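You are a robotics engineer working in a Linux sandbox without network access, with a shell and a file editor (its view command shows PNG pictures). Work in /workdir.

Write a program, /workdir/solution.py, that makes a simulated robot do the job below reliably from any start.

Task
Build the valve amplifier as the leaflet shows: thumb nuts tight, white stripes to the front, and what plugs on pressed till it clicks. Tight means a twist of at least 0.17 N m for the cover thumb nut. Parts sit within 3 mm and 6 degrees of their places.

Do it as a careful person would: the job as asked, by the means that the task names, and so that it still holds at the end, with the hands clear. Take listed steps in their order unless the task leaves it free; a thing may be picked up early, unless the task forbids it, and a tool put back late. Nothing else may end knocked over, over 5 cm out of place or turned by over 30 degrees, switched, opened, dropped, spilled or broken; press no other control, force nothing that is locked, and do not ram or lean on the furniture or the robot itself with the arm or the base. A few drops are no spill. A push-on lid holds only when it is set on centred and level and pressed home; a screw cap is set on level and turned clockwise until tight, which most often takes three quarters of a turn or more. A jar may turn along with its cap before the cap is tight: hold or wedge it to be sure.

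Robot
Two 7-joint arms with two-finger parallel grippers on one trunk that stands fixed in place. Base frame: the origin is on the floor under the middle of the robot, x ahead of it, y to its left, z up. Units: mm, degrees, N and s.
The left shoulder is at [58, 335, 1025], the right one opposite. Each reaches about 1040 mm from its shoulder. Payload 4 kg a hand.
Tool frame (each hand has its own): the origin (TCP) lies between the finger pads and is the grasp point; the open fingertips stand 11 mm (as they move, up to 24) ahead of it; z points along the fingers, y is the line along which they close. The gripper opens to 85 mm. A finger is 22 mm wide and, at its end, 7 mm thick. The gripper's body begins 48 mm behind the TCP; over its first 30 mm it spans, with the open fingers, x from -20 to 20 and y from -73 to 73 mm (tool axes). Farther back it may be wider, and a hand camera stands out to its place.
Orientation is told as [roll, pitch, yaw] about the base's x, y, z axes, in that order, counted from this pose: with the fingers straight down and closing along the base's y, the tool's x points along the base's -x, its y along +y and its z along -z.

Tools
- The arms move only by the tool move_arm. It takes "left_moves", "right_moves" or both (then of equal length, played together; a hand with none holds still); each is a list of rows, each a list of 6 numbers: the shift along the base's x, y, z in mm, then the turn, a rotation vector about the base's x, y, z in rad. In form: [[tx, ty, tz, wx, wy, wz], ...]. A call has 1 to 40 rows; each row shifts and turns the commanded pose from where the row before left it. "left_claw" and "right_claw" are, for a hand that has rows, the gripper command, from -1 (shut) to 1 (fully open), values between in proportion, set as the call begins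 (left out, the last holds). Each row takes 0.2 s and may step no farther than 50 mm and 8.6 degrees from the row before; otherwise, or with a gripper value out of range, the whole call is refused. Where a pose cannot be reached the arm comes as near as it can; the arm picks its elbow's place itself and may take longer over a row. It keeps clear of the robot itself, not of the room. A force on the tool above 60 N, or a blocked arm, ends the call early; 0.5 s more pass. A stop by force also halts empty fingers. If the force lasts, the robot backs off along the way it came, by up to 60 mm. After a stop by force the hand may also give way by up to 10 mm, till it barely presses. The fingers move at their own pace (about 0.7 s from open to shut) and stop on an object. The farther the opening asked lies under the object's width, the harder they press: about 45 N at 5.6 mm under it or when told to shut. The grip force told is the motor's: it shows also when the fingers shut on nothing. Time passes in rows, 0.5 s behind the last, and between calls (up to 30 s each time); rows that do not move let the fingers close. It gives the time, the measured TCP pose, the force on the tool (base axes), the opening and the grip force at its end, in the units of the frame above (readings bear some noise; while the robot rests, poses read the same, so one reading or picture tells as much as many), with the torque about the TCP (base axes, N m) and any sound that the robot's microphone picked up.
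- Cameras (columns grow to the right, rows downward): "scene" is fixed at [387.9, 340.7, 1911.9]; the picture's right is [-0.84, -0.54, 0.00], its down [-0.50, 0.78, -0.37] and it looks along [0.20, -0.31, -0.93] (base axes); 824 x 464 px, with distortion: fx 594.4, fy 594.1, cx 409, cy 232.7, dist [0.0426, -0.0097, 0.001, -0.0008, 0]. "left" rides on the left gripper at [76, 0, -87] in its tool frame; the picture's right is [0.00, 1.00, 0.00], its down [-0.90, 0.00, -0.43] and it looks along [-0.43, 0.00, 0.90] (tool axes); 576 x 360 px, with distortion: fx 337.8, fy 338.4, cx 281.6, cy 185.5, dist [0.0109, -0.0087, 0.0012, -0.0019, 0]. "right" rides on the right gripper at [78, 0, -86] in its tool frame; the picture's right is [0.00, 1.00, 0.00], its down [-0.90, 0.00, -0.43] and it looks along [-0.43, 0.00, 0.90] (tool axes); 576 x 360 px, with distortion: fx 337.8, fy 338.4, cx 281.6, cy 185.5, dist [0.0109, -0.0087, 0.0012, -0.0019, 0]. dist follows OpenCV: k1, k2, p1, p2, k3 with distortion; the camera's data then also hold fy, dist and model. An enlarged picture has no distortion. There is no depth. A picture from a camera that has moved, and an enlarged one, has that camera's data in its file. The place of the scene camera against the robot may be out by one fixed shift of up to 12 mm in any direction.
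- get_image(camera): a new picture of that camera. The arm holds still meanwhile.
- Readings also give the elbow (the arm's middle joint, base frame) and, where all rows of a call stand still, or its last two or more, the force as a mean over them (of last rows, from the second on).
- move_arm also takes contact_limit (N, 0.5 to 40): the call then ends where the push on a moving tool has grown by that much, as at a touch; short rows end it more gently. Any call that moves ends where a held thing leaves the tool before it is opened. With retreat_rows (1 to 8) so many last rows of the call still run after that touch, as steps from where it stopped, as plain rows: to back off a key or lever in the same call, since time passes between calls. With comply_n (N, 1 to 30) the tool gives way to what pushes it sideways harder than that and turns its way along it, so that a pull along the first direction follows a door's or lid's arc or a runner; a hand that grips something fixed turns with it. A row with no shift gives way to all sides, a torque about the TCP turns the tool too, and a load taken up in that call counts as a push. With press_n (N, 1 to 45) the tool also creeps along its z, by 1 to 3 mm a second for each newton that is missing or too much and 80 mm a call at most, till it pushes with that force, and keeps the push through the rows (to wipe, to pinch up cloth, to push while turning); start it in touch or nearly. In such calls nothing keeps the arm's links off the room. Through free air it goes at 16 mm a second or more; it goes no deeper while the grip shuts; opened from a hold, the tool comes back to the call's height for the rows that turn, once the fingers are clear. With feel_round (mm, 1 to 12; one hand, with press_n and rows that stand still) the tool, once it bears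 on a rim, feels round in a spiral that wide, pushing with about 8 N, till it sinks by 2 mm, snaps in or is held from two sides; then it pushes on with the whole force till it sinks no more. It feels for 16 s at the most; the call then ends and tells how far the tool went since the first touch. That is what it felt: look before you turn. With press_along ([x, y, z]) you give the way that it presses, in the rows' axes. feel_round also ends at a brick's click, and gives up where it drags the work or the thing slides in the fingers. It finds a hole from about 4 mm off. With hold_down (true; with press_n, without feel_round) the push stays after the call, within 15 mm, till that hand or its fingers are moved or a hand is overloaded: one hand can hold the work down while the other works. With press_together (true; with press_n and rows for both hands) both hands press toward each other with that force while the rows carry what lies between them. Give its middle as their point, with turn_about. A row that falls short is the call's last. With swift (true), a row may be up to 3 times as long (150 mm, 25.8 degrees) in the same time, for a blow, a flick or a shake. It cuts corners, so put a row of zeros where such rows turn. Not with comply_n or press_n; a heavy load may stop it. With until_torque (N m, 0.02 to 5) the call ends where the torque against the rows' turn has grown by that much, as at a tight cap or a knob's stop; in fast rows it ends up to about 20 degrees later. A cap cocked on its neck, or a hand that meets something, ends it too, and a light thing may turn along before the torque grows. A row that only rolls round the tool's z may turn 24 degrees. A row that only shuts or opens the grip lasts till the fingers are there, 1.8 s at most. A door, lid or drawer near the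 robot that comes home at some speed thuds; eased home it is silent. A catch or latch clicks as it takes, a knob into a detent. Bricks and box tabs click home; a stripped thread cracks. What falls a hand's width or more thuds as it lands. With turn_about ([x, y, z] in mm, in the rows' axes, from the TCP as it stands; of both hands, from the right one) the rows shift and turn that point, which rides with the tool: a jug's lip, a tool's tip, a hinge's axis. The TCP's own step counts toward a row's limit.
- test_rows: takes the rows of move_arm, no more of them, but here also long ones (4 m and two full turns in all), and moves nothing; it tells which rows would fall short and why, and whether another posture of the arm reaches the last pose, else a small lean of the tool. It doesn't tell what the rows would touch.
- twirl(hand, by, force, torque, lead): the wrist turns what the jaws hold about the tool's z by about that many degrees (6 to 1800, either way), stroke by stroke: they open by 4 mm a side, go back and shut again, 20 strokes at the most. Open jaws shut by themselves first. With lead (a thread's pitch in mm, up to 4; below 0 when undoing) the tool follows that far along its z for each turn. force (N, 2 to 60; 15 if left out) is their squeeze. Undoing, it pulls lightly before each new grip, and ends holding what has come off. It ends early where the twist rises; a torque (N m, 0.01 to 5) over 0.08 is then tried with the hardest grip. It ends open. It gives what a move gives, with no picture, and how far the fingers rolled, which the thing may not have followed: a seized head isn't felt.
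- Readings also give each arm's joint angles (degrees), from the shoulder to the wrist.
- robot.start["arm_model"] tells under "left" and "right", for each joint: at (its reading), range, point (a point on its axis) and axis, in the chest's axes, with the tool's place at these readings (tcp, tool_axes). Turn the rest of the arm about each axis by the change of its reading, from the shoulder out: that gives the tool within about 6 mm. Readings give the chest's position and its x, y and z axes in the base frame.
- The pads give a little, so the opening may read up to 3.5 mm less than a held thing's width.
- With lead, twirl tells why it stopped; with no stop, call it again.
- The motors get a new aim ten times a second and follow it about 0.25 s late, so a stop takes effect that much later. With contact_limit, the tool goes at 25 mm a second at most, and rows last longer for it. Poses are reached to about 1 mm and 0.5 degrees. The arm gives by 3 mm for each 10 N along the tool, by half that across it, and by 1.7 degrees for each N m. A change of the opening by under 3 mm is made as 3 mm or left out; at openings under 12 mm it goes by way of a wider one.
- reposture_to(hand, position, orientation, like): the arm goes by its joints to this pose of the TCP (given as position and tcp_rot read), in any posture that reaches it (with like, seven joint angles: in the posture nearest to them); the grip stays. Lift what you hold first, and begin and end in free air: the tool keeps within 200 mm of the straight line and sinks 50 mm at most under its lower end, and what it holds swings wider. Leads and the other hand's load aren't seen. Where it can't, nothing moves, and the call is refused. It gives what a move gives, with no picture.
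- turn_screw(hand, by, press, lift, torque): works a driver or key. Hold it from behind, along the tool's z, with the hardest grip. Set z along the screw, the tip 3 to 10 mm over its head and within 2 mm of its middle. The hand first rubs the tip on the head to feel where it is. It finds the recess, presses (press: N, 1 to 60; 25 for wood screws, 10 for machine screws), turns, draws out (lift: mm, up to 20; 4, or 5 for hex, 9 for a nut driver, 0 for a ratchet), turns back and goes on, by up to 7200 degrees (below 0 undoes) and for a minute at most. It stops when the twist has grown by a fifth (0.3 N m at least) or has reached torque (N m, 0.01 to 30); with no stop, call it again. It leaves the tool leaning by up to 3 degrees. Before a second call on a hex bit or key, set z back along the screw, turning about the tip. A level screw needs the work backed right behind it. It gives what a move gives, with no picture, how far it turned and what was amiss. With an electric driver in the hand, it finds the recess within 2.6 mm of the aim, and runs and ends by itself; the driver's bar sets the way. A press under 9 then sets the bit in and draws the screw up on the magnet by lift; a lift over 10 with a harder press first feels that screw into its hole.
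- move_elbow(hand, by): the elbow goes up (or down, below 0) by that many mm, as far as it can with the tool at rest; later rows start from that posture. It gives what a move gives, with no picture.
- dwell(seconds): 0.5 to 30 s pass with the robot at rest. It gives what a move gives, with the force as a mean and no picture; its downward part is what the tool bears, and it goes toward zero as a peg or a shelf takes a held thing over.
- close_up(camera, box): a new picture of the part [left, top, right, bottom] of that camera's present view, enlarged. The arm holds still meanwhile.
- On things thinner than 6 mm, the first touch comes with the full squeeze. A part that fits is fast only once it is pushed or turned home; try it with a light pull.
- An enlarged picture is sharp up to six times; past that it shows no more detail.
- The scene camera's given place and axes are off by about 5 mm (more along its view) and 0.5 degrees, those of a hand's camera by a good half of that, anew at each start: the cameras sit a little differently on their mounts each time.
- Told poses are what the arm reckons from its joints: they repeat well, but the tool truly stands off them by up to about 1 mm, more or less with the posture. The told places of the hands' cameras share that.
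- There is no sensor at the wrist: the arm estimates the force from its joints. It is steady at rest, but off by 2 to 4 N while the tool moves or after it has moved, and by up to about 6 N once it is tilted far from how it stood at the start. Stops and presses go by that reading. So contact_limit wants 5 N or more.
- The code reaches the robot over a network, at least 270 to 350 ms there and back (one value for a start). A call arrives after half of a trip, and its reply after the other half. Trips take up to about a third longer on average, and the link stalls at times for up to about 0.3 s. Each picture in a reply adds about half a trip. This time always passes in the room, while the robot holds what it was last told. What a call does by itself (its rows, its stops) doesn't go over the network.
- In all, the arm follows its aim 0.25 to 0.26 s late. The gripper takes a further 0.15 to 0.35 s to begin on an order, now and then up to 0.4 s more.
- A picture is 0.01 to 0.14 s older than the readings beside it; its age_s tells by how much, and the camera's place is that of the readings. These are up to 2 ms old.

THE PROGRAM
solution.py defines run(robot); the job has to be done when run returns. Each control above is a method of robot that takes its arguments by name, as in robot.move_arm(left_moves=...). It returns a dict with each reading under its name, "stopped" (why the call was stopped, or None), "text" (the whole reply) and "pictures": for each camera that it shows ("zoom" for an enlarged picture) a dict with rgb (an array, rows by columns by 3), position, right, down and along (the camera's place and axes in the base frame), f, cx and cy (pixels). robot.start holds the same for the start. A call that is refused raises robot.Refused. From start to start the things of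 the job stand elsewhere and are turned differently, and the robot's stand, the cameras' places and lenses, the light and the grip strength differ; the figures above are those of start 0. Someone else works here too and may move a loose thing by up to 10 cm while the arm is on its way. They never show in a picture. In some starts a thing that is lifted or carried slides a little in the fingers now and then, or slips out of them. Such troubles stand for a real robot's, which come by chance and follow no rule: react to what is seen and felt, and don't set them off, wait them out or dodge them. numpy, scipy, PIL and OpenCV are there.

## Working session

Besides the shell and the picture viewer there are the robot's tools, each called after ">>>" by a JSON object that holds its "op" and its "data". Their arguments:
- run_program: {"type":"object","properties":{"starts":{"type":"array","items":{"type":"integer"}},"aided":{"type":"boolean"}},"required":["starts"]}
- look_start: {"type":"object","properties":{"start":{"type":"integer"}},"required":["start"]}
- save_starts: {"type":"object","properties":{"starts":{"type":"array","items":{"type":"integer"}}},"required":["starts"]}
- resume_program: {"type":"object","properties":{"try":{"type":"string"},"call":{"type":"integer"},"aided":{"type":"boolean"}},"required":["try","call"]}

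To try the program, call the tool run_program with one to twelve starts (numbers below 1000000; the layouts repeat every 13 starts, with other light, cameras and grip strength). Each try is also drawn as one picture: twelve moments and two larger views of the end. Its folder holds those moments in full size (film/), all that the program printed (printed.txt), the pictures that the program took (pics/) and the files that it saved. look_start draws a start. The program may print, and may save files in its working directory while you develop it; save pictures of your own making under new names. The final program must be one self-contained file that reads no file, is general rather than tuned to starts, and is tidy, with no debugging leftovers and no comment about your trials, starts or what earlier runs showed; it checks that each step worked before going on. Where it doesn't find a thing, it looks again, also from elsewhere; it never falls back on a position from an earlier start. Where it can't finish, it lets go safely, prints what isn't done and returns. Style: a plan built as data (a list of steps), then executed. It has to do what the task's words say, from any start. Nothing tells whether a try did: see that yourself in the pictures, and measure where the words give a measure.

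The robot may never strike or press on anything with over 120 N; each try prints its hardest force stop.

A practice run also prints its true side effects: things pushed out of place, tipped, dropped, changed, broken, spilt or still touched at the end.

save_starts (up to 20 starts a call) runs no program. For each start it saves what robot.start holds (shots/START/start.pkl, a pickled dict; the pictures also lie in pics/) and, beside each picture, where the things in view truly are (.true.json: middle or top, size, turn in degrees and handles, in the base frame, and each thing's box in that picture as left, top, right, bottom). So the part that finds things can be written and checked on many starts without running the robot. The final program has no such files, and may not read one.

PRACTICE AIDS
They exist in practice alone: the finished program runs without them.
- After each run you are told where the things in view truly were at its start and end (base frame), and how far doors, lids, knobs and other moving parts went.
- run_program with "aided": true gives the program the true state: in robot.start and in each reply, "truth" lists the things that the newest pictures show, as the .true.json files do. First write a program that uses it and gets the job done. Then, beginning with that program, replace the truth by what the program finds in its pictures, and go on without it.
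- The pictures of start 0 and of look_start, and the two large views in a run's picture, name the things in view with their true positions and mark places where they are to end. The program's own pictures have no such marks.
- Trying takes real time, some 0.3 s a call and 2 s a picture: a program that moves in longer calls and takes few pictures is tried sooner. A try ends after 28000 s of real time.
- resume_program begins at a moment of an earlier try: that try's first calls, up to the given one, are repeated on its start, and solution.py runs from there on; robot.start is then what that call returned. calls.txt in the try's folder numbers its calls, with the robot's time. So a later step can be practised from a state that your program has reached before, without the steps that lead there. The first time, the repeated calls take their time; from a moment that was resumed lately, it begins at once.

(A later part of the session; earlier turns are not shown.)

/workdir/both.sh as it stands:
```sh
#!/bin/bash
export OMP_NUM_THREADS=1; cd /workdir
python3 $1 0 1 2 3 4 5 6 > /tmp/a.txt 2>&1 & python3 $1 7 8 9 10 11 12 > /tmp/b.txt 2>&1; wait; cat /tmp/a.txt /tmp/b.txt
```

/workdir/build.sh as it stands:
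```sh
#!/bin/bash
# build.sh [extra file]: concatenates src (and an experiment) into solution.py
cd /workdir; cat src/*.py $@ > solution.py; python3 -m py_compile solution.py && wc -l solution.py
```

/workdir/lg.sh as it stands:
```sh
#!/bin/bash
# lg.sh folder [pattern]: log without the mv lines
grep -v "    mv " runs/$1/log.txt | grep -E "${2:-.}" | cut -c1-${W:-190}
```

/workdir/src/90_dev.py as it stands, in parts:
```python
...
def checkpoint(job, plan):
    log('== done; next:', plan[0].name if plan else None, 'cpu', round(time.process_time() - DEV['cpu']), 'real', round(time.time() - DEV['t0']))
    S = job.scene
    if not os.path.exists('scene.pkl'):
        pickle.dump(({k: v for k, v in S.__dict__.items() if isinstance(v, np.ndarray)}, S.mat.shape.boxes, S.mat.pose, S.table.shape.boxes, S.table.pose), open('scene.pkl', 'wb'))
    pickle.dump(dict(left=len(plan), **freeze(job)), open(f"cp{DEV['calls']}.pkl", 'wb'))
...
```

```bash
cd /workdir; time ./both.sh t30.py | cut -c1-330
```

```text
{'cover': 512, 'thumb nut': 313, 'fuse carrier': 613, 'capacitor': 636, 'rectifier': 664, 'power valve': 546, 'driver valve': 346, 'knob': 543} 4.7144575119018555
0 23 fus>[ 690. -311.]L:r28(15/0 m9)
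1 22 fus>[ 696. -261.]L:r30(15/0 m5) kno>[ 586. -368.]:r35(43/52 m3)
2 25 fus:r21(30/60 m9) CLEAR cap>[736. 196.]:l29(28/60 m3)
3 18 fus:r20(38/52 m9) cap>[574. 385.]:r23(27/60 m9)
4 18 
5 23 fus:r19(39/60 m9) cap>[818. 203.]L:l71(16/21 m3) cap>[574. 335.]:l44(40/52 m2)
6 51 CLEAR cap>[735. 264.]:l32(32/60 m3) cap>[ 609. -260.]L:l50(15/15 m3) cap>[735. 264.]:l26(60/30 m9) pow>[ 586. -292.]L:l38(29/30 m5) pow>[575. 265.]:l21(30/60 m9)
{'cover': 512, 'thumb nut': 313, 'fuse carrier': 613, 'capacitor': 636, 'rectifier': 664, 'power valve': 546, 'driver valve': 346, 'knob': 543} 4.712865829467773
7 29 cap>[576. 334.]:l38(32/60 m5) cap>[576. 334.]:l32(28/60 m9) kno>[ 584. -370.]:r23(30/60 m9)
8 26 fus>[ 629. -214.]L:r25(0/0 m9) fus:l18(60/30 m9) cap>[572. 384.]:l37(33/60 m2) kno>[ 582. -208.]:r30(58/30 m9)
9 30 fus>[ 611. -258.]L:r44(15/0 m2) CLEAR cap>[ 614. -281.]L:l51(14/21 m2) cap>[734. 196.]:r22(30/60 m9) cap>[734. 196.]:l40(47/45 m9)
10 28 fus>[ 586. -353.]L:r28(0/0 m5) cap>[575. 334.]:l29(46/45 m5) cap>[ 586. -373.]L:r36(34/30 m5) cap>[575. 334.]:r20(30/60 m9)
11 18 fus:r21(37/60 m9) cap>[735. 193.]:l29(41/52 m9) kno:r11(0/0 m3)
12 27 fus>[ 598. -329.]L:r24(0/0 m9) cap>[574. 384.]:l37(37/52 m9) pow>[575. 315.]:l33(29/60 m9)
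real	3m4.369s
user	5m9.827s
sys	0m31.429s
```

```bash
cd /workdir; ./build.sh; echo "dict(tries=6,limit=5400)" > cfg.txt; cat cfg.txt; grep -n "carry_out\|shows_well\|dread" solution.py | head -20; ps aux --sort=-rss | head -5; free -m
```

```text
2433 solution.py
dict(tries=6,limit=5400)
1247:def shows_well(view, body, others, share):
1293:        showing = [view for view in views if shows_well(view, thing, others, 0.35 if sought else 0.7)]
1470:    def dread(self, poses):
1691:            costs[free] = np.where(ease > 8, cost[free] + np.maximum(28 - ease, 0) / 4 + hand.dread(self.tools[free]), np.inf)
1996:                if not shows_well(view, thing, self.scene.bodies(thing), 0.4):
2071:            seen = shows_well(view, thing, self.scene.bodies(thing), 0.45)
2327:    def carry_out(self, step):
2363:        if not job.carry_out(step):
2369:    if not job.carry_out(Step("take the hands clear", Job.withdraw, tries=8)):
USER       PID %CPU %MEM    VSZ   RSS TTY      STAT START   TIME COMMAND
root         1  0.2  0.3  66028 13812 ?        S<Ll 10:44   0:38 /process_api --firecracker-init --addr 0.0.0.0:2024 --max-ws-buffer-size 32768 --block-local-connections --log-vsock-port 5002 --control-vsock-port 5001 --listen-vsock-port 2024 --tcp-readiness-only --auth-required
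agent      443  0.0  0.1   6144  5152 ?        Ss   10:44   0:00 bash /dev/fd/3
agent     5750  0.0  0.1   7112  4224 ?        R    15:15   0:00 ps aux --sort=-rss
               total        used        free      shared  buff/cache   available
Mem:            3984         271        3798          13          77        3712
Swap:              0           0           0
```

>>> {"op": "run_program", "data": {"starts": [143,144,145,146,147,148,149]}}

```text
start 143: the program ran to its end; ended at 2256 s after 871 calls; force stops 1, the hardest at 60 N; side effects: none; picture: runs/020_start143/film.png
truly, at the start (base frame, mm): amplifier chassis middle [634.0, -67.0, 816.0], turned -92.0 degrees; transformer cover middle [790.0, -295.0, 785.0], turned -78.0 degrees; transformer cover middle [750.0, -380.0, 785.0], turned -120.0 degrees; rectifier valve middle [735.0, 285.0, 815.0], turned -65.0 degrees; power valve middle [575.0, 215.0, 808.0], turned -120.0 degrees; power valve middle [655.0, 285.0, 808.0], turned -80.0 degrees; power valve middle [655.0, 145.0, 808.0], turned -50.0 degrees; power valve middle [735.0, 215.0, 808.0], turned -105.0 degrees; driver valve middle [575.0, 145.0, 798.0], turned -125.0 degrees; driver valve middle [655.0, 215.0, 798.0], turned -70.0 degrees; filter capacitor middle [735.0, 145.0, 799.0], turned -60.0 degrees; filter capacitor middle [575.0, 285.0, 799.0], turned -115.0 degrees; cover thumb nut middle [690.0, -285.0, 768.0], turned -90.0 degrees; cover thumb nut middle [656.0, -351.0, 768.0], turned 156.0 degrees; fuse carrier middle [815.0, -387.0, 770.0], turned 106.0 degrees; pointer knob middle [612.0, -262.0, 770.0], turned 79.0 degrees
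truly, at the end (base frame, mm): amplifier chassis middle [668.0, -102.0, 816.0], turned -108.0 degrees; transformer cover middle [762.0, -7.0, 835.0], turned -108.0 degrees; transformer cover middle [689.0, -232.0, 835.0], turned -107.0 degrees; rectifier valve middle [969.0, 388.0, 768.0], turned 56.0 degrees; power valve middle [575.0, 215.0, 808.0], turned -120.0 degrees; power valve middle [655.0, 285.0, 808.0], turned -80.0 degrees; power valve middle [655.0, 145.0, 808.0], turned -50.0 degrees; power valve middle [733.0, 165.0, 789.0], turned -178.0 degrees; driver valve middle [575.0, 145.0, 798.0], turned -125.0 degrees; driver valve middle [655.0, 215.0, 798.0], turned -70.0 degrees; filter capacitor middle [770.0, -250.0, 776.0], turned 80.0 degrees; filter capacitor middle [575.0, 285.0, 799.0], turned -120.0 degrees; cover thumb nut middle [763.0, -9.0, 868.0], turned 85.0 degrees; cover thumb nut middle [690.0, -234.0, 867.0], turned 139.0 degrees; fuse carrier middle [727.0, -121.0, 831.0], turned 118.0 degrees; pointer knob middle [610.0, -267.0, 770.0], turned 82.0 degrees
  the thumb nut did not go into its place
  the right hand did not get through: stopped in row 6 (right hand): the force on the tool passed its limit at 60 N (the readings are from after the stop); the commanded pose is now the measured one
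  the right hand did not get through: stopped in row 2 (right hand): the arm was blocked (hand on something outside); the commanded pose is now the measured one
  the right hand did not get through: stopped in row 2 (right hand): the arm was blocked (hand on something outside); the commanded pose is now the measured one
  the chassis was not where it had been
  the thumb nut sits badly between the fingers
FAILED put on thumb nut 1
  a pose is out of the right hand's reach
  a pose is out of the right hand's reach
  a thumb nut is not on its stud
  the thumb nut did not come up
  the thumb nut did not come up
FAILED tighten thumb nut 1
  the chassis was not where it had been
  the chassis was not where it had been
  the right hand fell short
  the left hand fell short
  the left hand fell short
FAILED put on capacitor 1
  the chassis was not where it had been
  the left hand fell short
  the right hand fell short
  the right hand fell short
  the right hand fell short
  the left hand fell short
FAILED put on capacitor 2
  the left hand fell short
  the rectifier could not be made out

start 144: the program ran to its end; ended at 1494 s after 383 calls; force stops 0; side effects: none; picture: runs/020_start144/film.png
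truly, at the start (base frame, mm): amplifier chassis middle [700.0, -20.0, 816.0], turned -90.0 degrees; transformer cover middle [745.0, -277.0, 785.0], turned -58.0 degrees; transformer cover middle [784.0, -387.0, 785.0], turned -73.0 degrees; rectifier valve middle [735.0, 335.0, 815.0], turned -65.0 degrees; power valve middle [575.0, 265.0, 808.0], turned -120.0 degrees; power valve middle [655.0, 335.0, 808.0], turned -80.0 degrees; power valve middle [655.0, 195.0, 808.0], turned -50.0 degrees; power valve middle [735.0, 265.0, 808.0], turned -105.0 degrees; driver valve middle [575.0, 195.0, 798.0], turned -125.0 degrees; driver valve middle [655.0, 265.0, 798.0], turned -70.0 degrees; filter capacitor middle [735.0, 195.0, 799.0], turned -60.0 degrees; filter capacitor middle [575.0, 335.0, 799.0], turned -115.0 degrees; cover thumb nut middle [690.0, -235.0, 768.0], turned -90.0 degrees; cover thumb nut middle [690.0, -303.0, 768.0], turned -90.0 degrees; fuse carrier middle [813.0, -491.0, 759.0], turned 154.0 degrees; pointer knob middle [539.0, -320.0, 770.0], turned -92.0 degrees
truly, at the end (base frame, mm): amplifier chassis middle [700.0, -21.0, 816.0], turned -90.0 degrees; transformer cover middle [764.0, 97.0, 835.0], turned -90.0 degrees; transformer cover middle [762.0, -138.0, 835.0], turned -90.0 degrees; rectifier valve middle [688.0, -21.0, 863.0], turned -89.0 degrees; power valve middle [575.0, 265.0, 808.0], turned -120.0 degrees; power valve middle [655.0, 335.0, 808.0], turned -80.0 degrees; power valve middle [655.0, 195.0, 808.0], turned -50.0 degrees; power valve middle [735.0, 265.0, 808.0], turned -105.0 degrees; driver valve middle [575.0, 195.0, 798.0], turned -125.0 degrees; driver valve middle [655.0, 265.0, 798.0], turned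 -70.0 degrees; filter capacitor middle [762.0, 31.0, 847.0], turned -94.0 degrees; filter capacitor middle [762.0, -73.0, 847.0], turned -96.0 degrees; cover thumb nut middle [763.0, 97.0, 867.0], turned -125.0 degrees; cover thumb nut middle [762.0, -139.0, 867.0], turned -94.0 degrees; fuse carrier middle [762.0, -21.0, 832.0], turned 165.0 degrees; pointer knob middle [539.0, -320.0, 770.0], turned -92.0 degrees
solution.py:1685: RuntimeWarning: invalid value encountered in arccos
  camera = np.degrees(np.arccos(self.tools[..., 2, :3] @ unit(hands[0].mount[:3, 3])))
  no capacitor can be gripped
  no capacitor can be gripped
  no capacitor can be gripped
  no capacitor can be gripped
  no capacitor can be gripped
FAILED put on capacitor 2
  no rectifier can be gripped
  no rectifier can be gripped
  no rectifier can be gripped
  no rectifier can be gripped
  no rectifier can be gripped
FAILED put on rectifier 1
  no power valve can be gripped
  no power valve can be gripped
  no power valve can be gripped
  no power valve can be gripped
  no power valve can be gripped
  no power valve can be gripped
FAILED put on power valve 1
  no power valve can be gripped
  no power valve can be gripped
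  no power valve can be gripped
  no power valve can be gripped
  no power valve can be gripped
  no power valve can be gripped
FAILED put on power valve 2
  no power valve can be gripped
  no power valve can be gripped

start 145: the program ran to its end; ended at 1976 s after 576 calls; force stops 0; side effects: none; picture: runs/020_start145/film.png
truly, at the start (base frame, mm): amplifier chassis middle [700.0, -20.0, 816.0], turned -90.0 degrees; transformer cover middle [610.0, -269.0, 785.0], turned 116.0 degrees; transformer cover middle [790.0, -340.0, 785.0], turned -98.0 degrees; rectifier valve middle [735.0, 335.0, 815.0], turned -65.0 degrees; power valve middle [575.0, 265.0, 808.0], turned -120.0 degrees; power valve middle [655.0, 335.0, 808.0], turned -80.0 degrees; power valve middle [655.0, 195.0, 808.0], turned -50.0 degrees; power valve middle [735.0, 265.0, 808.0], turned -105.0 degrees; driver valve middle [575.0, 195.0, 798.0], turned -125.0 degrees; driver valve middle [655.0, 265.0, 798.0], turned -70.0 degrees; filter capacitor middle [712.0, 218.0, 776.0], turned -68.0 degrees; filter capacitor middle [575.0, 335.0, 799.0], turned -115.0 degrees; cover thumb nut middle [679.0, -234.0, 768.0], turned 125.0 degrees; cover thumb nut middle [686.0, -314.0, 768.0], turned 43.0 degrees; fuse carrier middle [630.0, -393.0, 770.0], turned 43.0 degrees; pointer knob middle [543.0, -116.0, 770.0], turned 124.0 degrees
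truly, at the end (base frame, mm): amplifier chassis middle [690.0, -14.0, 816.0], turned -86.0 degrees; transformer cover middle [743.0, 109.0, 835.0], turned -176.0 degrees; transformer cover middle [761.0, -127.0, 835.0], turned -86.0 degrees; rectifier valve middle [678.0, -15.0, 863.0], turned -84.0 degrees; power valve middle [668.0, 106.0, 856.0], turned -85.0 degrees; power valve middle [655.0, 335.0, 808.0], turned -80.0 degrees; power valve middle [576.0, 335.0, 808.0], turned -58.0 degrees; power valve middle [735.0, 265.0, 808.0], turned -105.0 degrees; driver valve middle [575.0, 195.0, 798.0], turned -125.0 degrees; driver valve middle [655.0, 265.0, 798.0], turned -70.0 degrees; filter capacitor middle [654.0, 194.0, 799.0], turned 136.0 degrees; filter capacitor middle [747.0, 42.0, 847.0], turned -83.0 degrees; cover thumb nut middle [742.0, 108.0, 867.0], turned 141.0 degrees; cover thumb nut middle [760.0, -127.0, 868.0], turned -117.0 degrees; fuse carrier middle [751.0, -10.0, 831.0], turned -101.0 degrees; pointer knob middle [543.0, -116.0, 770.0], turned 124.0 degrees
  the fingers did not close on the cover
  a thumb nut is not on its stud
  the thumb nut did not come up
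  the thumb nut did not come up
  the thumb nut did not come up
  the fingers did not close on the thumb nut
  the fingers did not close on the thumb nut
FAILED tighten thumb nut 1
  the chassis was not where it had been
  the thumb nut did not come up
  the thumb nut did not come up
  the fingers did not close on the thumb nut
  the thumb nut did not come up
  the thumb nut did not come up
FAILED put on thumb nut 2
  the fingers did not close on the fuse carrier
  a capacitor could not be seen well enough
  a capacitor could not be seen well enough
  a capacitor could not be seen well enough
  a capacitor could not be seen well enough
FAILED put on capacitor 2
solution.py:1685: RuntimeWarning: invalid value encountered in arccos
  camera = np.degrees(np.arccos(self.tools[..., 2, :3] @ unit(hands[0].mount[:3, 3])))
  no power valve can be gripped
  no power valve can be gripped
  no power valve can be gripped
  no power valve can be gripped
  no power valve can be gripped
  no power valve can be gripped
FAILED put on power valve 2
  no power valve can be gripped
  no power valve can be gripped
  no power valve can be gripped
  no power valve can be gripped
  no power valve can be gripped
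  no power valve can be gripped
FAILED put on power valve 3
  no power valve can be gripped
  no power valve can be gripped
  no power valve can be gripped
  no power valve can be gripped
  no power valve can be gripped
  no power valve can be gripped
FAILED put on power valve 4
  no driver valve can be gripped
  no driver valve can be gripped
  no driver valve can be gripped
  no driver valve can be gripped
  no driver valve can be gripped
  no driver valve can be gripped
FAILED put on driver valve 1
  no driver valve can be gripped
  no driver valve can be gripped
  no driver valve can be gripped
  no driver valve can be gripped
  no driver valve can be gripped
  no driver valve can be gripped
FAILED put on driver valve 2
  no knob can be gripped
  no knob can be gripped
  no knob can be gripped
  no knob can be gripped
  no knob can be gripped
  no knob can be gripped
FAILED put on knob 1
  no knob can be gripped
  no knob can be gripped
  no knob can be gripped
  no knob can be gripped

start 146: the program ran to its end; ended at 2330 s after 1234 calls; force stops 0; side effects: none; picture: runs/020_start146/film.png
truly, at the start (base frame, mm): amplifier chassis middle [700.0, 30.0, 816.0], turned -90.0 degrees; transformer cover middle [686.0, -393.0, 780.0], turned -7.0 degrees; transformer cover middle [771.0, -215.0, 785.0], turned -134.0 degrees; rectifier valve middle [735.0, 385.0, 815.0], turned -65.0 degrees; power valve middle [575.0, 315.0, 808.0], turned -120.0 degrees; power valve middle [655.0, 385.0, 808.0], turned -80.0 degrees; power valve middle [655.0, 245.0, 808.0], turned -50.0 degrees; power valve middle [735.0, 315.0, 808.0], turned -105.0 degrees; driver valve middle [575.0, 245.0, 798.0], turned -125.0 degrees; driver valve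 middle [655.0, 315.0, 798.0], turned -70.0 degrees; filter capacitor middle [735.0, 245.0, 799.0], turned -60.0 degrees; filter capacitor middle [554.0, 174.0, 776.0], turned -118.0 degrees; cover thumb nut middle [658.0, -190.0, 768.0], turned -139.0 degrees; cover thumb nut middle [690.0, -253.0, 768.0], turned -90.0 degrees; fuse carrier middle [825.0, -292.0, 770.0], turned -19.0 degrees; pointer knob middle [595.0, -184.0, 770.0], turned 179.0 degrees
truly, at the end (base frame, mm): amplifier chassis middle [700.0, 30.0, 816.0], turned -90.0 degrees; transformer cover middle [763.0, -88.0, 835.0], turned 0.0 degrees; transformer cover middle [762.0, 148.0, 835.0], turned 180.0 degrees; rectifier valve middle [736.0, 384.0, 815.0], turned -62.0 degrees; power valve middle [736.0, 315.0, 808.0], turned -75.0 degrees; power valve middle [655.0, 385.0, 808.0], turned -80.0 degrees; power valve middle [575.0, 385.0, 808.0], turned -147.0 degrees; power valve middle [780.0, 272.0, 776.0], turned -135.0 degrees; driver valve middle [735.0, 243.0, 798.0], turned -89.0 degrees; driver valve middle [575.0, 316.0, 798.0], turned -90.0 degrees; filter capacitor middle [762.0, 82.0, 847.0], turned -94.0 degrees; filter capacitor middle [762.0, -22.0, 847.0], turned -89.0 degrees; cover thumb nut middle [762.0, 148.0, 867.0], turned -112.0 degrees; cover thumb nut middle [762.0, -88.0, 867.0], turned -115.0 degrees; fuse carrier middle [762.0, 30.0, 831.0], turned 149.0 degrees; pointer knob middle [595.0, -184.0, 770.0], turned 179.0 degrees
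  no rectifier can be gripped
  no rectifier can be gripped
  no rectifier can be gripped
  no rectifier can be gripped
  no rectifier can be gripped
  no rectifier can be gripped
FAILED put on rectifier 1
  the chassis was not where it had been
  the chassis was not where it had been
  the chassis was not where it had been
  the left hand fell short
  the left hand fell short
FAILED put on power valve 1
  the left hand fell short
  the left hand fell short
  the left hand fell short
  the left hand fell short
  the left hand fell short
  the left hand fell short
FAILED put on power valve 2
  the left hand fell short
  the left hand fell short
  the left hand fell short
  the left hand fell short
  the left hand fell short
  the left hand fell short
FAILED put on power valve 3
  the left hand fell short
  the left hand fell short
  the left hand fell short
  the left hand fell short
  the left hand fell short
  the left hand fell short
FAILED put on power valve 4
  the left hand fell short
  the driver valve did not go into its place
  the left hand fell short
  the left hand fell short
  the left hand fell short
  the left hand fell short
FAILED put on driver valve 1
  the left hand fell short
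  the left hand fell short
  the left hand fell short
  the left hand fell short
  the left hand fell short
  the left hand fell short
FAILED put on driver valve 2

start 147: the program ran to its end; ended at 2033 s after 795 calls; force stops 0; side effects: none; picture: runs/020_start147/film.png
truly, at the start (base frame, mm): amplifier chassis middle [700.0, -20.0, 816.0], turned -90.0 degrees; transformer cover middle [802.0, -250.0, 785.0], turned -70.0 degrees; transformer cover middle [810.0, -445.0, 780.0], turned 10.0 degrees; rectifier valve middle [735.0, 335.0, 815.0], turned -65.0 degrees; power valve middle [575.0, 265.0, 808.0], turned -120.0 degrees; power valve middle [655.0, 335.0, 808.0], turned -80.0 degrees; power valve middle [655.0, 195.0, 808.0], turned -50.0 degrees; power valve middle [735.0, 265.0, 808.0], turned -105.0 degrees; driver valve middle [575.0, 195.0, 798.0], turned -125.0 degrees; driver valve middle [655.0, 265.0, 798.0], turned -70.0 degrees; filter capacitor middle [735.0, 195.0, 799.0], turned -60.0 degrees; filter capacitor middle [575.0, 335.0, 799.0], turned -115.0 degrees; cover thumb nut middle [690.0, -235.0, 768.0], turned -90.0 degrees; cover thumb nut middle [690.0, -303.0, 768.0], turned -90.0 degrees; fuse carrier middle [784.0, -332.0, 770.0], turned -14.0 degrees; pointer knob middle [725.0, -210.0, 770.0], turned 8.0 degrees
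truly, at the end (base frame, mm): amplifier chassis middle [689.0, -13.0, 816.0], turned -85.0 degrees; transformer cover middle [742.0, 110.0, 835.0], turned -85.0 degrees; transformer cover middle [759.0, -126.0, 835.0], turned 4.0 degrees; rectifier valve middle [677.0, -13.0, 863.0], turned -86.0 degrees; power valve middle [672.0, 47.0, 856.0], turned -85.0 degrees; power valve middle [655.0, 335.0, 808.0], turned -80.0 degrees; power valve middle [655.0, 195.0, 808.0], turned -50.0 degrees; power valve middle [667.0, 108.0, 856.0], turned -86.0 degrees; driver valve middle [575.0, 195.0, 798.0], turned -125.0 degrees; driver valve middle [655.0, 265.0, 798.0], turned -70.0 degrees; filter capacitor middle [747.0, 44.0, 847.0], turned -87.0 degrees; filter capacitor middle [755.0, -59.0, 847.0], turned -86.0 degrees; cover thumb nut middle [741.0, 110.0, 867.0], turned -114.0 degrees; cover thumb nut middle [602.0, -351.0, 768.0], turned -85.0 degrees; fuse carrier middle [751.0, -8.0, 831.0], turned -156.0 degrees; pointer knob middle [725.0, -210.0, 770.0], turned 8.0 degrees
  the fingers met something on the way down to a cover
  a thumb nut did not get tight
  a thumb nut is not on its stud
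  the thumb nut did not come up
  the thumb nut did not come up
  the thumb nut did not come up
  the thumb nut did not come up
FAILED tighten thumb nut 1
  the thumb nut did not come up
  the thumb nut did not come up
  the thumb nut did not come up
  the thumb nut did not come up
  the thumb nut did not come up
  the thumb nut did not come up
FAILED put on thumb nut 2
  the fingers did not close on the thumb nut
  the thumb nut did not come up
  the thumb nut did not come up
  the thumb nut could not be made out
  the thumb nut did not come up
  the fingers did not close on the thumb nut
FAILED tighten thumb nut 2
  the chassis was not where it had been
  the chassis was not where it had been
  the chassis was not where it had been
  the chassis was not where it had been
  the chassis was not where it had been
  the chassis was not where it had been
  the chassis was not where it had been
FAILED put on power valve 2
solution.py:1685: RuntimeWarning: invalid value encountered in arccos
  camera = np.degrees(np.arccos(self.tools[..., 2, :3] @ unit(hands[0].mount[:3, 3])))
  no power valve can be gripped
  no power valve can be gripped
  no power valve can be gripped
  no power valve can be gripped
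  no power valve can be gripped
  no power valve can be gripped
FAILED put on power valve 3
  no power valve can be gripped
  no power valve can be gripped
  no power valve can be gripped
  no power valve can be gripped
  no power valve can be gripped
  no power valve can be gripped
FAILED put on power valve 4
  no driver valve can be gripped
  no driver valve can be gripped
  no driver valve can be gripped
  no driver valve can be gripped
  no driver valve can be gripped
  no driver valve can be gripped
FAILED put on driver valve 1
  no driver valve can be gripped

start 148: the program ran to its end; ended at 1741 s after 427 calls; force stops 0; side effects: none; picture: runs/020_start148/film.png
truly, at the start (base frame, mm): amplifier chassis middle [700.0, -20.0, 816.0], turned -90.0 degrees; transformer cover middle [790.0, -245.0, 785.0], turned -78.0 degrees; transformer cover middle [755.0, -411.0, 785.0], turned -103.0 degrees; rectifier valve middle [735.0, 335.0, 815.0], turned -65.0 degrees; power valve middle [575.0, 265.0, 808.0], turned -120.0 degrees; power valve middle [655.0, 335.0, 808.0], turned -80.0 degrees; power valve middle [655.0, 195.0, 808.0], turned -50.0 degrees; power valve middle [735.0, 265.0, 808.0], turned -105.0 degrees; driver valve middle [575.0, 195.0, 798.0], turned -125.0 degrees; driver valve middle [655.0, 265.0, 798.0], turned -70.0 degrees; filter capacitor middle [735.0, 195.0, 799.0], turned -60.0 degrees; filter capacitor middle [587.0, 304.0, 776.0], turned -62.0 degrees; cover thumb nut middle [690.0, -235.0, 768.0], turned -90.0 degrees; cover thumb nut middle [689.0, -305.0, 768.0], turned -116.0 degrees; fuse carrier middle [631.0, -404.0, 770.0], turned 78.0 degrees; pointer knob middle [540.0, -235.0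, 770.0], turned -95.0 degrees
truly, at the end (base frame, mm): amplifier chassis middle [693.0, -16.0, 816.0], turned -87.0 degrees; transformer cover middle [748.0, 105.0, 835.0], turned -87.0 degrees; transformer cover middle [760.0, -131.0, 835.0], turned -86.0 degrees; rectifier valve middle [681.0, -17.0, 863.0], turned -88.0 degrees; power valve middle [575.0, 265.0, 808.0], turned -120.0 degrees; power valve middle [655.0, 335.0, 808.0], turned -80.0 degrees; power valve middle [655.0, 195.0, 808.0], turned -50.0 degrees; power valve middle [735.0, 265.0, 808.0], turned -105.0 degrees; driver valve middle [575.0, 195.0, 798.0], turned -125.0 degrees; driver valve middle [655.0, 265.0, 798.0], turned -70.0 degrees; filter capacitor middle [752.0, 39.0, 847.0], turned -88.0 degrees; filter capacitor middle [588.0, 303.0, 776.0], turned -67.0 degrees; cover thumb nut middle [749.0, 105.0, 867.0], turned -100.0 degrees; cover thumb nut middle [761.0, -131.0, 867.0], turned 179.0 degrees; fuse carrier middle [755.0, -13.0, 831.0], turned -162.0 degrees; pointer knob middle [540.0, -235.0, 770.0], turned -95.0 degrees
  a thumb nut is not on its stud
  the thumb nut did not come up
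  the thumb nut did not come up
  the thumb nut did not come up
  the thumb nut did not come up
  the thumb nut did not come up
FAILED tighten thumb nut 1
  the chassis was not where it had been
  no capacitor can be gripped
  no capacitor can be gripped
  no capacitor can be gripped
  no capacitor can be gripped
  no capacitor can be gripped
  no capacitor can be gripped
FAILED put on capacitor 2
solution.py:1685: RuntimeWarning: invalid value encountered in arccos
  camera = np.degrees(np.arccos(self.tools[..., 2, :3] @ unit(hands[0].mount[:3, 3])))
  no power valve can be gripped
  no power valve can be gripped
  no power valve can be gripped
  no power valve can be gripped
  no power valve can be gripped
  no power valve can be gripped
FAILED put on power valve 1
  no power valve can be gripped
  no power valve can be gripped
  no power valve can be gripped
  no power valve can be gripped
  no power valve can be gripped
  no power valve can be gripped
FAILED put on power valve 2
  no power valve can be gripped
  no power valve can be gripped
  no power valve can be gripped
  no power valve can be gripped
  no power valve can be gripped
  no power valve can be gripped
FAILED put on power valve 3
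  no power valve can be gripped
  no power valve can be gripped
  no power valve can be gripped
  no power valve can be gripped
  no power valve can be gripped
  no power valve can be gripped
FAILED put on power valve 4
  no driver valve can be gripped
  no driver valve can be gripped
  no driver valve can be gripped
  no driver valve can be gripped
  no driver valve can be gripped
  no driver valve can be gripped
FAILED put on driver valve 1
  no driver valve can be gripped

start 149: the program ran to its end; ended at 2080 s after 459 calls; force stops 0; side effects: none; picture: runs/020_start149/film.png
truly, at the start (base frame, mm): amplifier chassis middle [700.0, -20.0, 816.0], turned -90.0 degrees; transformer cover middle [790.0, -245.0, 785.0], turned -78.0 degrees; transformer cover middle [810.0, -431.0, 783.0], turned 141.0 degrees; rectifier valve middle [735.0, 335.0, 815.0], turned -65.0 degrees; power valve middle [575.0, 265.0, 808.0], turned -120.0 degrees; power valve middle [655.0, 335.0, 808.0], turned -80.0 degrees; power valve middle [655.0, 195.0, 808.0], turned -50.0 degrees; power valve middle [759.0, 289.0, 776.0], turned 99.0 degrees; driver valve middle [575.0, 195.0, 798.0], turned -125.0 degrees; driver valve middle [655.0, 265.0, 798.0], turned -70.0 degrees; filter capacitor middle [711.0, 168.0, 776.0], turned -129.0 degrees; filter capacitor middle [621.0, 334.0, 776.0], turned -16.0 degrees; cover thumb nut middle [690.0, -235.0, 768.0], turned -90.0 degrees; cover thumb nut middle [690.0, -303.0, 768.0], turned -90.0 degrees; fuse carrier middle [576.0, -301.0, 770.0], turned -26.0 degrees; pointer knob middle [538.0, -64.0, 770.0], turned -87.0 degrees
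truly, at the end (base frame, mm): amplifier chassis middle [700.0, -20.0, 816.0], turned -90.0 degrees; transformer cover middle [763.0, 98.0, 835.0], turned -90.0 degrees; transformer cover middle [763.0, -139.0, 835.0], turned 180.0 degrees; rectifier valve middle [735.0, 335.0, 815.0], turned -65.0 degrees; power valve middle [575.0, 265.0, 808.0], turned -120.0 degrees; power valve middle [656.0, 195.0, 808.0], turned -90.0 degrees; power valve middle [575.0, 336.0, 808.0], turned -54.0 degrees; power valve middle [760.0, 290.0, 776.0], turned 73.0 degrees; driver valve middle [575.0, 195.0, 798.0], turned -125.0 degrees; driver valve middle [655.0, 265.0, 798.0], turned -70.0 degrees; filter capacitor middle [711.0, 168.0, 776.0], turned -129.0 degrees; filter capacitor middle [621.0, 334.0, 776.0], turned -16.0 degrees; cover thumb nut middle [763.0, -138.0, 867.0], turned -166.0 degrees; cover thumb nut middle [762.0, 97.0, 867.0], turned -164.0 degrees; fuse carrier middle [762.0, -20.0, 831.0], turned 155.0 degrees; pointer knob middle [538.0, -64.0, 770.0], turned -87.0 degrees
  the right hand did not get through: stopped in row 8 (right hand): the held thing left the tool; the commanded pose is now the measured one
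  a thumb nut is not on its stud
solution.py:1685: RuntimeWarning: invalid value encountered in arccos
  camera = np.degrees(np.arccos(self.tools[..., 2, :3] @ unit(hands[0].mount[:3, 3])))
  no thumb nut can be gripped
  no thumb nut can be gripped
  no thumb nut can be gripped
  no thumb nut can be gripped
  no thumb nut can be gripped
FAILED tighten thumb nut 2
  the fuse carrier is not between the fingers as it was
  the fuse carrier sits badly between the fingers
  the fuse carrier sits badly between the fingers
  reposture_to was refused: it found no way there; nothing moved
FAILED put on capacitor 1
  no capacitor can be gripped
  no capacitor can be gripped
  no capacitor can be gripped
  no capacitor can be gripped
FAILED put on capacitor 2
  no rectifier can be gripped
  no rectifier can be gripped
  no rectifier can be gripped
  no rectifier can be gripped
  no rectifier can be gripped
  no rectifier can be gripped
FAILED put on rectifier 1
  no power valve can be gripped
  no power valve can be gripped
  no power valve can be gripped
  no power valve can be gripped
  no power valve can be gripped
  no power valve can be gripped
FAILED put on power valve 1
  no power valve can be gripped
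  no power valve can be gripped
  no power valve can be gripped
  no power valve can be gripped
  no power valve can be gripped
  no power valve can be gripped
FAILED put on power valve 2
  no power valve can be gripped
  no power valve can be gripped
  no power valve can be gripped
  no power valve can be gripped
  no power valve can be gripped
  no power valve can be gripped
FAILED put on power valve 3
  no power valve can be gripped
  no power valve can be gripped
  no power valve can be gripped
  no power valve can be gripped
  no power valve can be gripped
  no power valve can be gripped
FAILED put on power valve 4
  no driver valve can be gripped
  no driver valve can be gripped
  no driver valve can be gripped
  no driver valve can be gripped
  no driver valve can be gripped
  no driver valve can be gripped
FAILED put on driver valve 1
  no driver valve can be gripped
  no driver valve can be gripped
  no driver valve can be gripped
  no driver valve can be gripped
  no driver valve can be gripped
```

```bash
cd /workdir; sed -i 's/camera = np.degrees(np.arccos(self.tools\[..., 2, :3\] @ unit(hands\[0\].mount\[:3, 3\])))/camera = np.degrees(np.arccos(np.clip(self.tools[..., 2, :3] @ unit(hands[0].mount[:3, 3]), -1, 1)))/' src/57_plan.py; grep -n "camera = " src/57_plan.py; for s in 143 144 145 146 147 148 149; do echo == $s; W=120 ./lg.sh 020_start$s '== done' | sed 's/== done; next://' | tr '\n' ';' | cut -c1-900; echo; done; W=200 ./lg.sh 020_start148 'stroke|PRINT|call|plan' | head -70
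```

```text
108:        camera = np.degrees(np.arccos(np.clip(self.tools[..., 2, :3] @ unit(hands[0].mount[:3, 3]), -1, 1)))
== 143
[16 v10 21s]  put on cover 1 cpu 68 real 156;[33 v15 82s]  put on cover 2 cpu 71 real 241;[51 v21 110s]  put on thumb nut 1 cpu 72 real 299;[263 v55 546s]  tighten thumb nut 2 cpu 86 real 1529;[301 v56 664s]  put on fuse carrier 1 cpu 87 real 1971;[336 v65 720s]  put on capacitor 1 cpu 95 real 2137;

== 144
[16 v10 19s]  put on cover 1 cpu 26 real 103;[33 v15 77s]  put on cover 2 cpu 28 real 184;[51 v21 107s]  put on thumb nut 1 cpu 30 real 245;[67 v26 132s]  tighten thumb nut 1 cpu 32 real 294;[154 v27 332s]  put on thumb nut 2 cpu 33 real 841;[174 v33 362s]  tighten thumb nut 2 cpu 35 real 889;[243 v34 524s]  put on fuse carrier 1 cpu 35 real 1341;[278 v43 581s]  put on capacitor 1 cpu 41 real 1486;[308 v53 630s]  put on capacitor 2 cpu 47 real 1592;

== 145
[16 v10 19s]  put on cover 1 cpu 30 real 104;[42 v17 102s]  put on cover 2 cpu 33 real 236;[58 v22 130s]  put on thumb nut 1 cpu 34 real 297;[74 v27 153s]  tighten thumb nut 1 cpu 37 real 344;[340 v63 719s]  put on fuse carrier 1 cpu 55 real 1922;[371 v71 776s]  put on capacitor 1 cpu 61 real 2078;[401 v83 832s]  put on capacitor 2 cpu 68 real 2200;[516 v125 1046s]  put on power valve 1 cpu 100 real 2638;[536 v130 1077s]  put on power valve 2 cpu 102 real 2724;

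== 146
[16 v10 21s]  put on cover 1 cpu 43 real 130;[33 v15 83s]  put on cover 2 cpu 45 real 216;[51 v21 114s]  put on thumb nut 1 cpu 46 real 277;[69 v26 147s]  tighten thumb nut 1 cpu 49 real 336;[142 v27 324s]  put on thumb nut 2 cpu 50 real 870;[159 v32 350s]  tighten thumb nut 2 cpu 52 real 914;[233 v33 533s]  put on fuse carrier 1 cpu 52 real 1477;[254 v38 568s]  put on capacitor 1 cpu 56 real 1583;[282 v47 618s]  put on capacitor 2 cpu 61 real 1684;[328 v63 701s]  put on rectifier 1 cpu 68 real 1857;

== 147
[17 v10 36s]  put on cover 1 cpu 46 real 154;[34 v15 98s]  put on cover 2 cpu 49 real 240;[56 v21 147s]  put on thumb nut 1 cpu 51 real 326;[74 v27 176s]  tighten thumb nut 1 cpu 53 real 384;[600 v89 1230s]  put on capacitor 1 cpu 100 real 3300;[629 v100 1276s]  put on capacitor 2 cpu 104 real 3409;[655 v111 1322s]  put on rectifier 1 cpu 109 real 3511;[678 v118 1364s]  put on power valve 1 cpu 115 real 3621;[697 v123 1396s]  put on power valve 2 cpu 118 real 3701;

== 148
[16 v10 20s]  put on cover 1 cpu 29 real 106;[35 v15 94s]  put on cover 2 cpu 32 real 214;[51 v20 122s]  put on thumb nut 1 cpu 33 real 272;[69 v26 152s]  tighten thumb nut 1 cpu 36 real 334;[239 v51 521s]  tighten thumb nut 2 cpu 48 real 1309;[317 v52 704s]  put on fuse carrier 1 cpu 49 real 1963;[337 v57 737s]  put on capacitor 1 cpu 52 real 2070;[365 v67 786s]  put on capacitor 2 cpu 58 real 2178;[396 v75 871s]  put on power valve 1 cpu 91 real 2352;

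== 149
[16 v10 20s]  put on cover 1 cpu 31 real 110;[35 v16 83s]  put on cover 2 cpu 33 real 197;[51 v21 110s]  put on thumb nut 1 cpu 34 real 254;[80 v29 158s]  tighten thumb nut 1 cpu 40 real 341;[159 v30 361s]  put on thumb nut 2 cpu 41 real 909;[221 v49 466s]  tighten thumb nut 2 cpu 52 real 1116;[288 v64 744s]  put on capacitor 1 cpu 233 real 1730;

[16 v10 20s] PRINT done: find the chassis and the parts
[16 v10 20s] plan cover [ 789.6 -244.9  784.9] 0 right 13.7 margin 9.0 w 56 tilts 30 30 to [762.3  98.5 811. ] 0 True
[35 v15 94s] PRINT done: put on cover 1
[35 v15 94s] plan cover [ 754.9 -411.1  783.8] 1 right 2.5 margin 9.0 w 56 tilts 11 10 to [ 760.1 -138.1  810.3] 0 True
[51 v20 122s] PRINT done: put on cover 2
[51 v20 122s] plan thumb nut [ 689.8 -234.5  767.6] 0 right 8.6 margin 9.0 w 25 tilts 30 30 to [761.2  98.3 859.9] 0 True
[66 v25 149s]   call move_arm {'contact_limit': 7} stopped in row 6 (right hand): the force on the tool changed by as much as was asked; the commanded pose now l [] [1.0, 0.9, 0.0] 24.1 []
[69 v26 152s] PRINT done: put on thumb nut 1
[69 v26 152s] strokes left 30 231.25436204447558 130
[78 v27 177s] stroke 125 5.65 -0.3 -0.03
[82 v27 188s] stroke 125 5.31 -0.26 -0.03
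[86 v27 200s] stroke 125 4.96 -0.3 -0.16
[90 v27 211s] stroke 125 4.61 -0.15 -0.04
[94 v27 222s] stroke 125 4.26 -0.09 -0.02
[98 v27 233s] stroke 125 3.92 -0.1 -0.04
[102 v27 244s] stroke 125 3.57 -0.22 -0.07
[106 v27 254s] stroke 125 3.22 -0.19 -0.1
[110 v27 266s] stroke 125 2.88 -0.24 -0.01
[114 v27 276s] stroke 125 2.53 0.13 -0.01
[118 v27 287s] stroke 125 2.18 -0.09 -0.05
[122 v27 298s] stroke 125 1.83 -0.16 -0.03
[126 v27 309s] stroke 125 1.49 -0.12 -0.04
[130 v27 320s] stroke 125 1.14 -0.36 -0.03
[134 v27 331s] stroke 125 0.79 -0.17 -0.02
[138 v27 342s] stroke 125 0.44 -0.14 -0.01
[141 v27 350s]   call move_arm {'swift': True, 'until_torque': 0.55} stopped in row 3 (left hand): the held thing left the tool; the commanded pose is now the measured one [] [1.8, 0.8, -2.1] 0.0 []
[143 v27 354s] stroke 60 0.28 0.1 0.15
[145 v27 357s] PRINT   a thumb nut is not on its stud
[147 v27 362s] plan thumb nut [762.4  95.9 868.2] 0 left 6.9 margin 5.0 w 25 tilts 20 20 to [762.4  95.9 860.9] 0 True
[155 v29 374s]   call move_arm {} stopped in row 2 (left hand): the held thing left the tool; the commanded pose is now the measured one [] [2.9, 2.0, -1.6] 0.0 []
[155 v29 374s] PRINT   the thumb nut did not come up
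[157 v29 378s] plan thumb nut [763.8  96.2 872.4] 1 left 6.3 margin 5.0 w 25 tilts 19 20 to [762.4  95.9 860.9] 0 True
[165 v31 390s]   call move_arm {} stopped in row 2 (left hand): the arm was blocked; the commanded pose is now the measured one [] [1.8, 2.7, -0.2] 24.5 []
[165 v31 390s] PRINT   the thumb nut did not come up
[167 v31 394s] plan thumb nut [763.6  95.9 872.5] 1 left 6.3 margin 5.0 w 25 tilts 19 20 to [762.4  95.9 860.9] 0 True
[175 v33 406s]   call move_arm {} stopped in row 2 (left hand): the arm was blocked; the commanded pose is now the measured one [] [1.4, 1.1, -3.5] 25.6 []
[175 v33 406s] PRINT   the thumb nut did not come up
[177 v33 410s] plan thumb nut [758.7  98.1 872.5] 1 left 7.2 margin 5.0 w 25 tilts 19 20 to [762.4  95.9 860.9] 0 True
[179 v34 416s] plan thumb nut [750.6 101.2 871.1] 1 left 8.0 margin 5.0 w 25 tilts 20 20 to [762.4  95.9 860.9] 0 True
[188 v36 438s]   call move_arm {} stopped in row 2 (left hand): the arm was blocked; the commanded pose is now the measured one [] [1.0, -1.1, -0.7] 25.9 []
[188 v36 438s] PRINT   the thumb nut did not come up
[190 v36 441s] plan thumb nut [750.4 104.1 871. ] 0 left 8.5 margin 5.0 w 25 tilts 30 30 to [762.4  95.9 860.9] 0 True
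[197 v38 452s]   call move_arm {} stopped in row 2 (left hand): the held thing left the tool; the commanded pose is now the measured one [] [2.8, 0.8, -0.9] 0.0 []
[197 v38 452s] PRINT   the thumb nut did not come up
[197 v38 452s] PRINT FAILED tighten thumb nut 1
[199 v38 456s] plan thumb nut [ 688.6 -304.5  767.8] 0 right 5.0 margin 9.0 w 25 tilts 20 20 to [ 762.1 -140.1  860.9] 0 True
[215 v45 482s] PRINT   the chassis was not where it had been
[220 v46 493s]   call move_arm {'contact_limit': 7} stopped in row 4 (right hand): the force on the tool changed by as much as was asked; the commanded pose now l [] [1.3, -0.8, 0.3] 25.9 []
[222 v46 496s] plan thumb nut [ 626.  -260.   767.9] 0 right 5.4 margin 9.0 w 25 tilts 20 20 to [ 761.7 -133.3  863.6] 0 True
[236 v50 518s]   call move_arm {'contact_limit': 7} stopped in row 7 (right hand): the force on the tool changed by as much as was asked; the commanded pose now l [] [0.7, -0.3, 0.5] 24.1 []
[239 v51 521s] PRINT done: put on thumb nut 2
[239 v51 521s] strokes right 22 -93.69485316498958 140
[247 v52 536s] stroke 135 5.63 0.12 0.04
[251 v52 546s] stroke 135 5.25 0.09 0.02
[255 v52 555s] stroke 135 4.88 -0.03 0.02
[259 v52 565s] stroke 135 4.5 0.18 0.09
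[263 v52 575s] stroke 135 4.13 0.05 -0.09
[267 v52 585s] stroke 135 3.75 0.07 0.06
[271 v52 595s] stroke 135 3.38 0.11 0.02
[275 v52 605s] stroke 135 3.0 0.01 0.01
[279 v52 615s] stroke 135 2.63 0.03 -0.07
[283 v52 624s] stroke 135 2.25 -0.07 -0.03
[287 v52 634s] stroke 135 1.88 0.07 -0.11
[291 v52 644s] stroke 135 1.5 0.02 -0.05
[295 v52 654s] stroke 135 1.13 0.13 0.1
[299 v52 664s] stroke 135 0.75 0.09 0.07
[303 v52 674s] stroke 135 0.38 0.11 0.05
[307 v52 683s] stroke 135 0.0 -0.02 -0.12
[310 v52 690s]   call move_arm {'swift': True, 'until_torque': 0.55} stopped in row 4 (right hand): the torque grew by the amount asked; the commanded pose is now the measured one [] [-0.2, 0.4, 7.2] 
[311 v52 692s]   call move_arm {} stopped in row 3 (right hand): the held thing left the tool; the commanded pose is now the measured one [] [-0.2, -0.2, 0.6] 0.0 []
```

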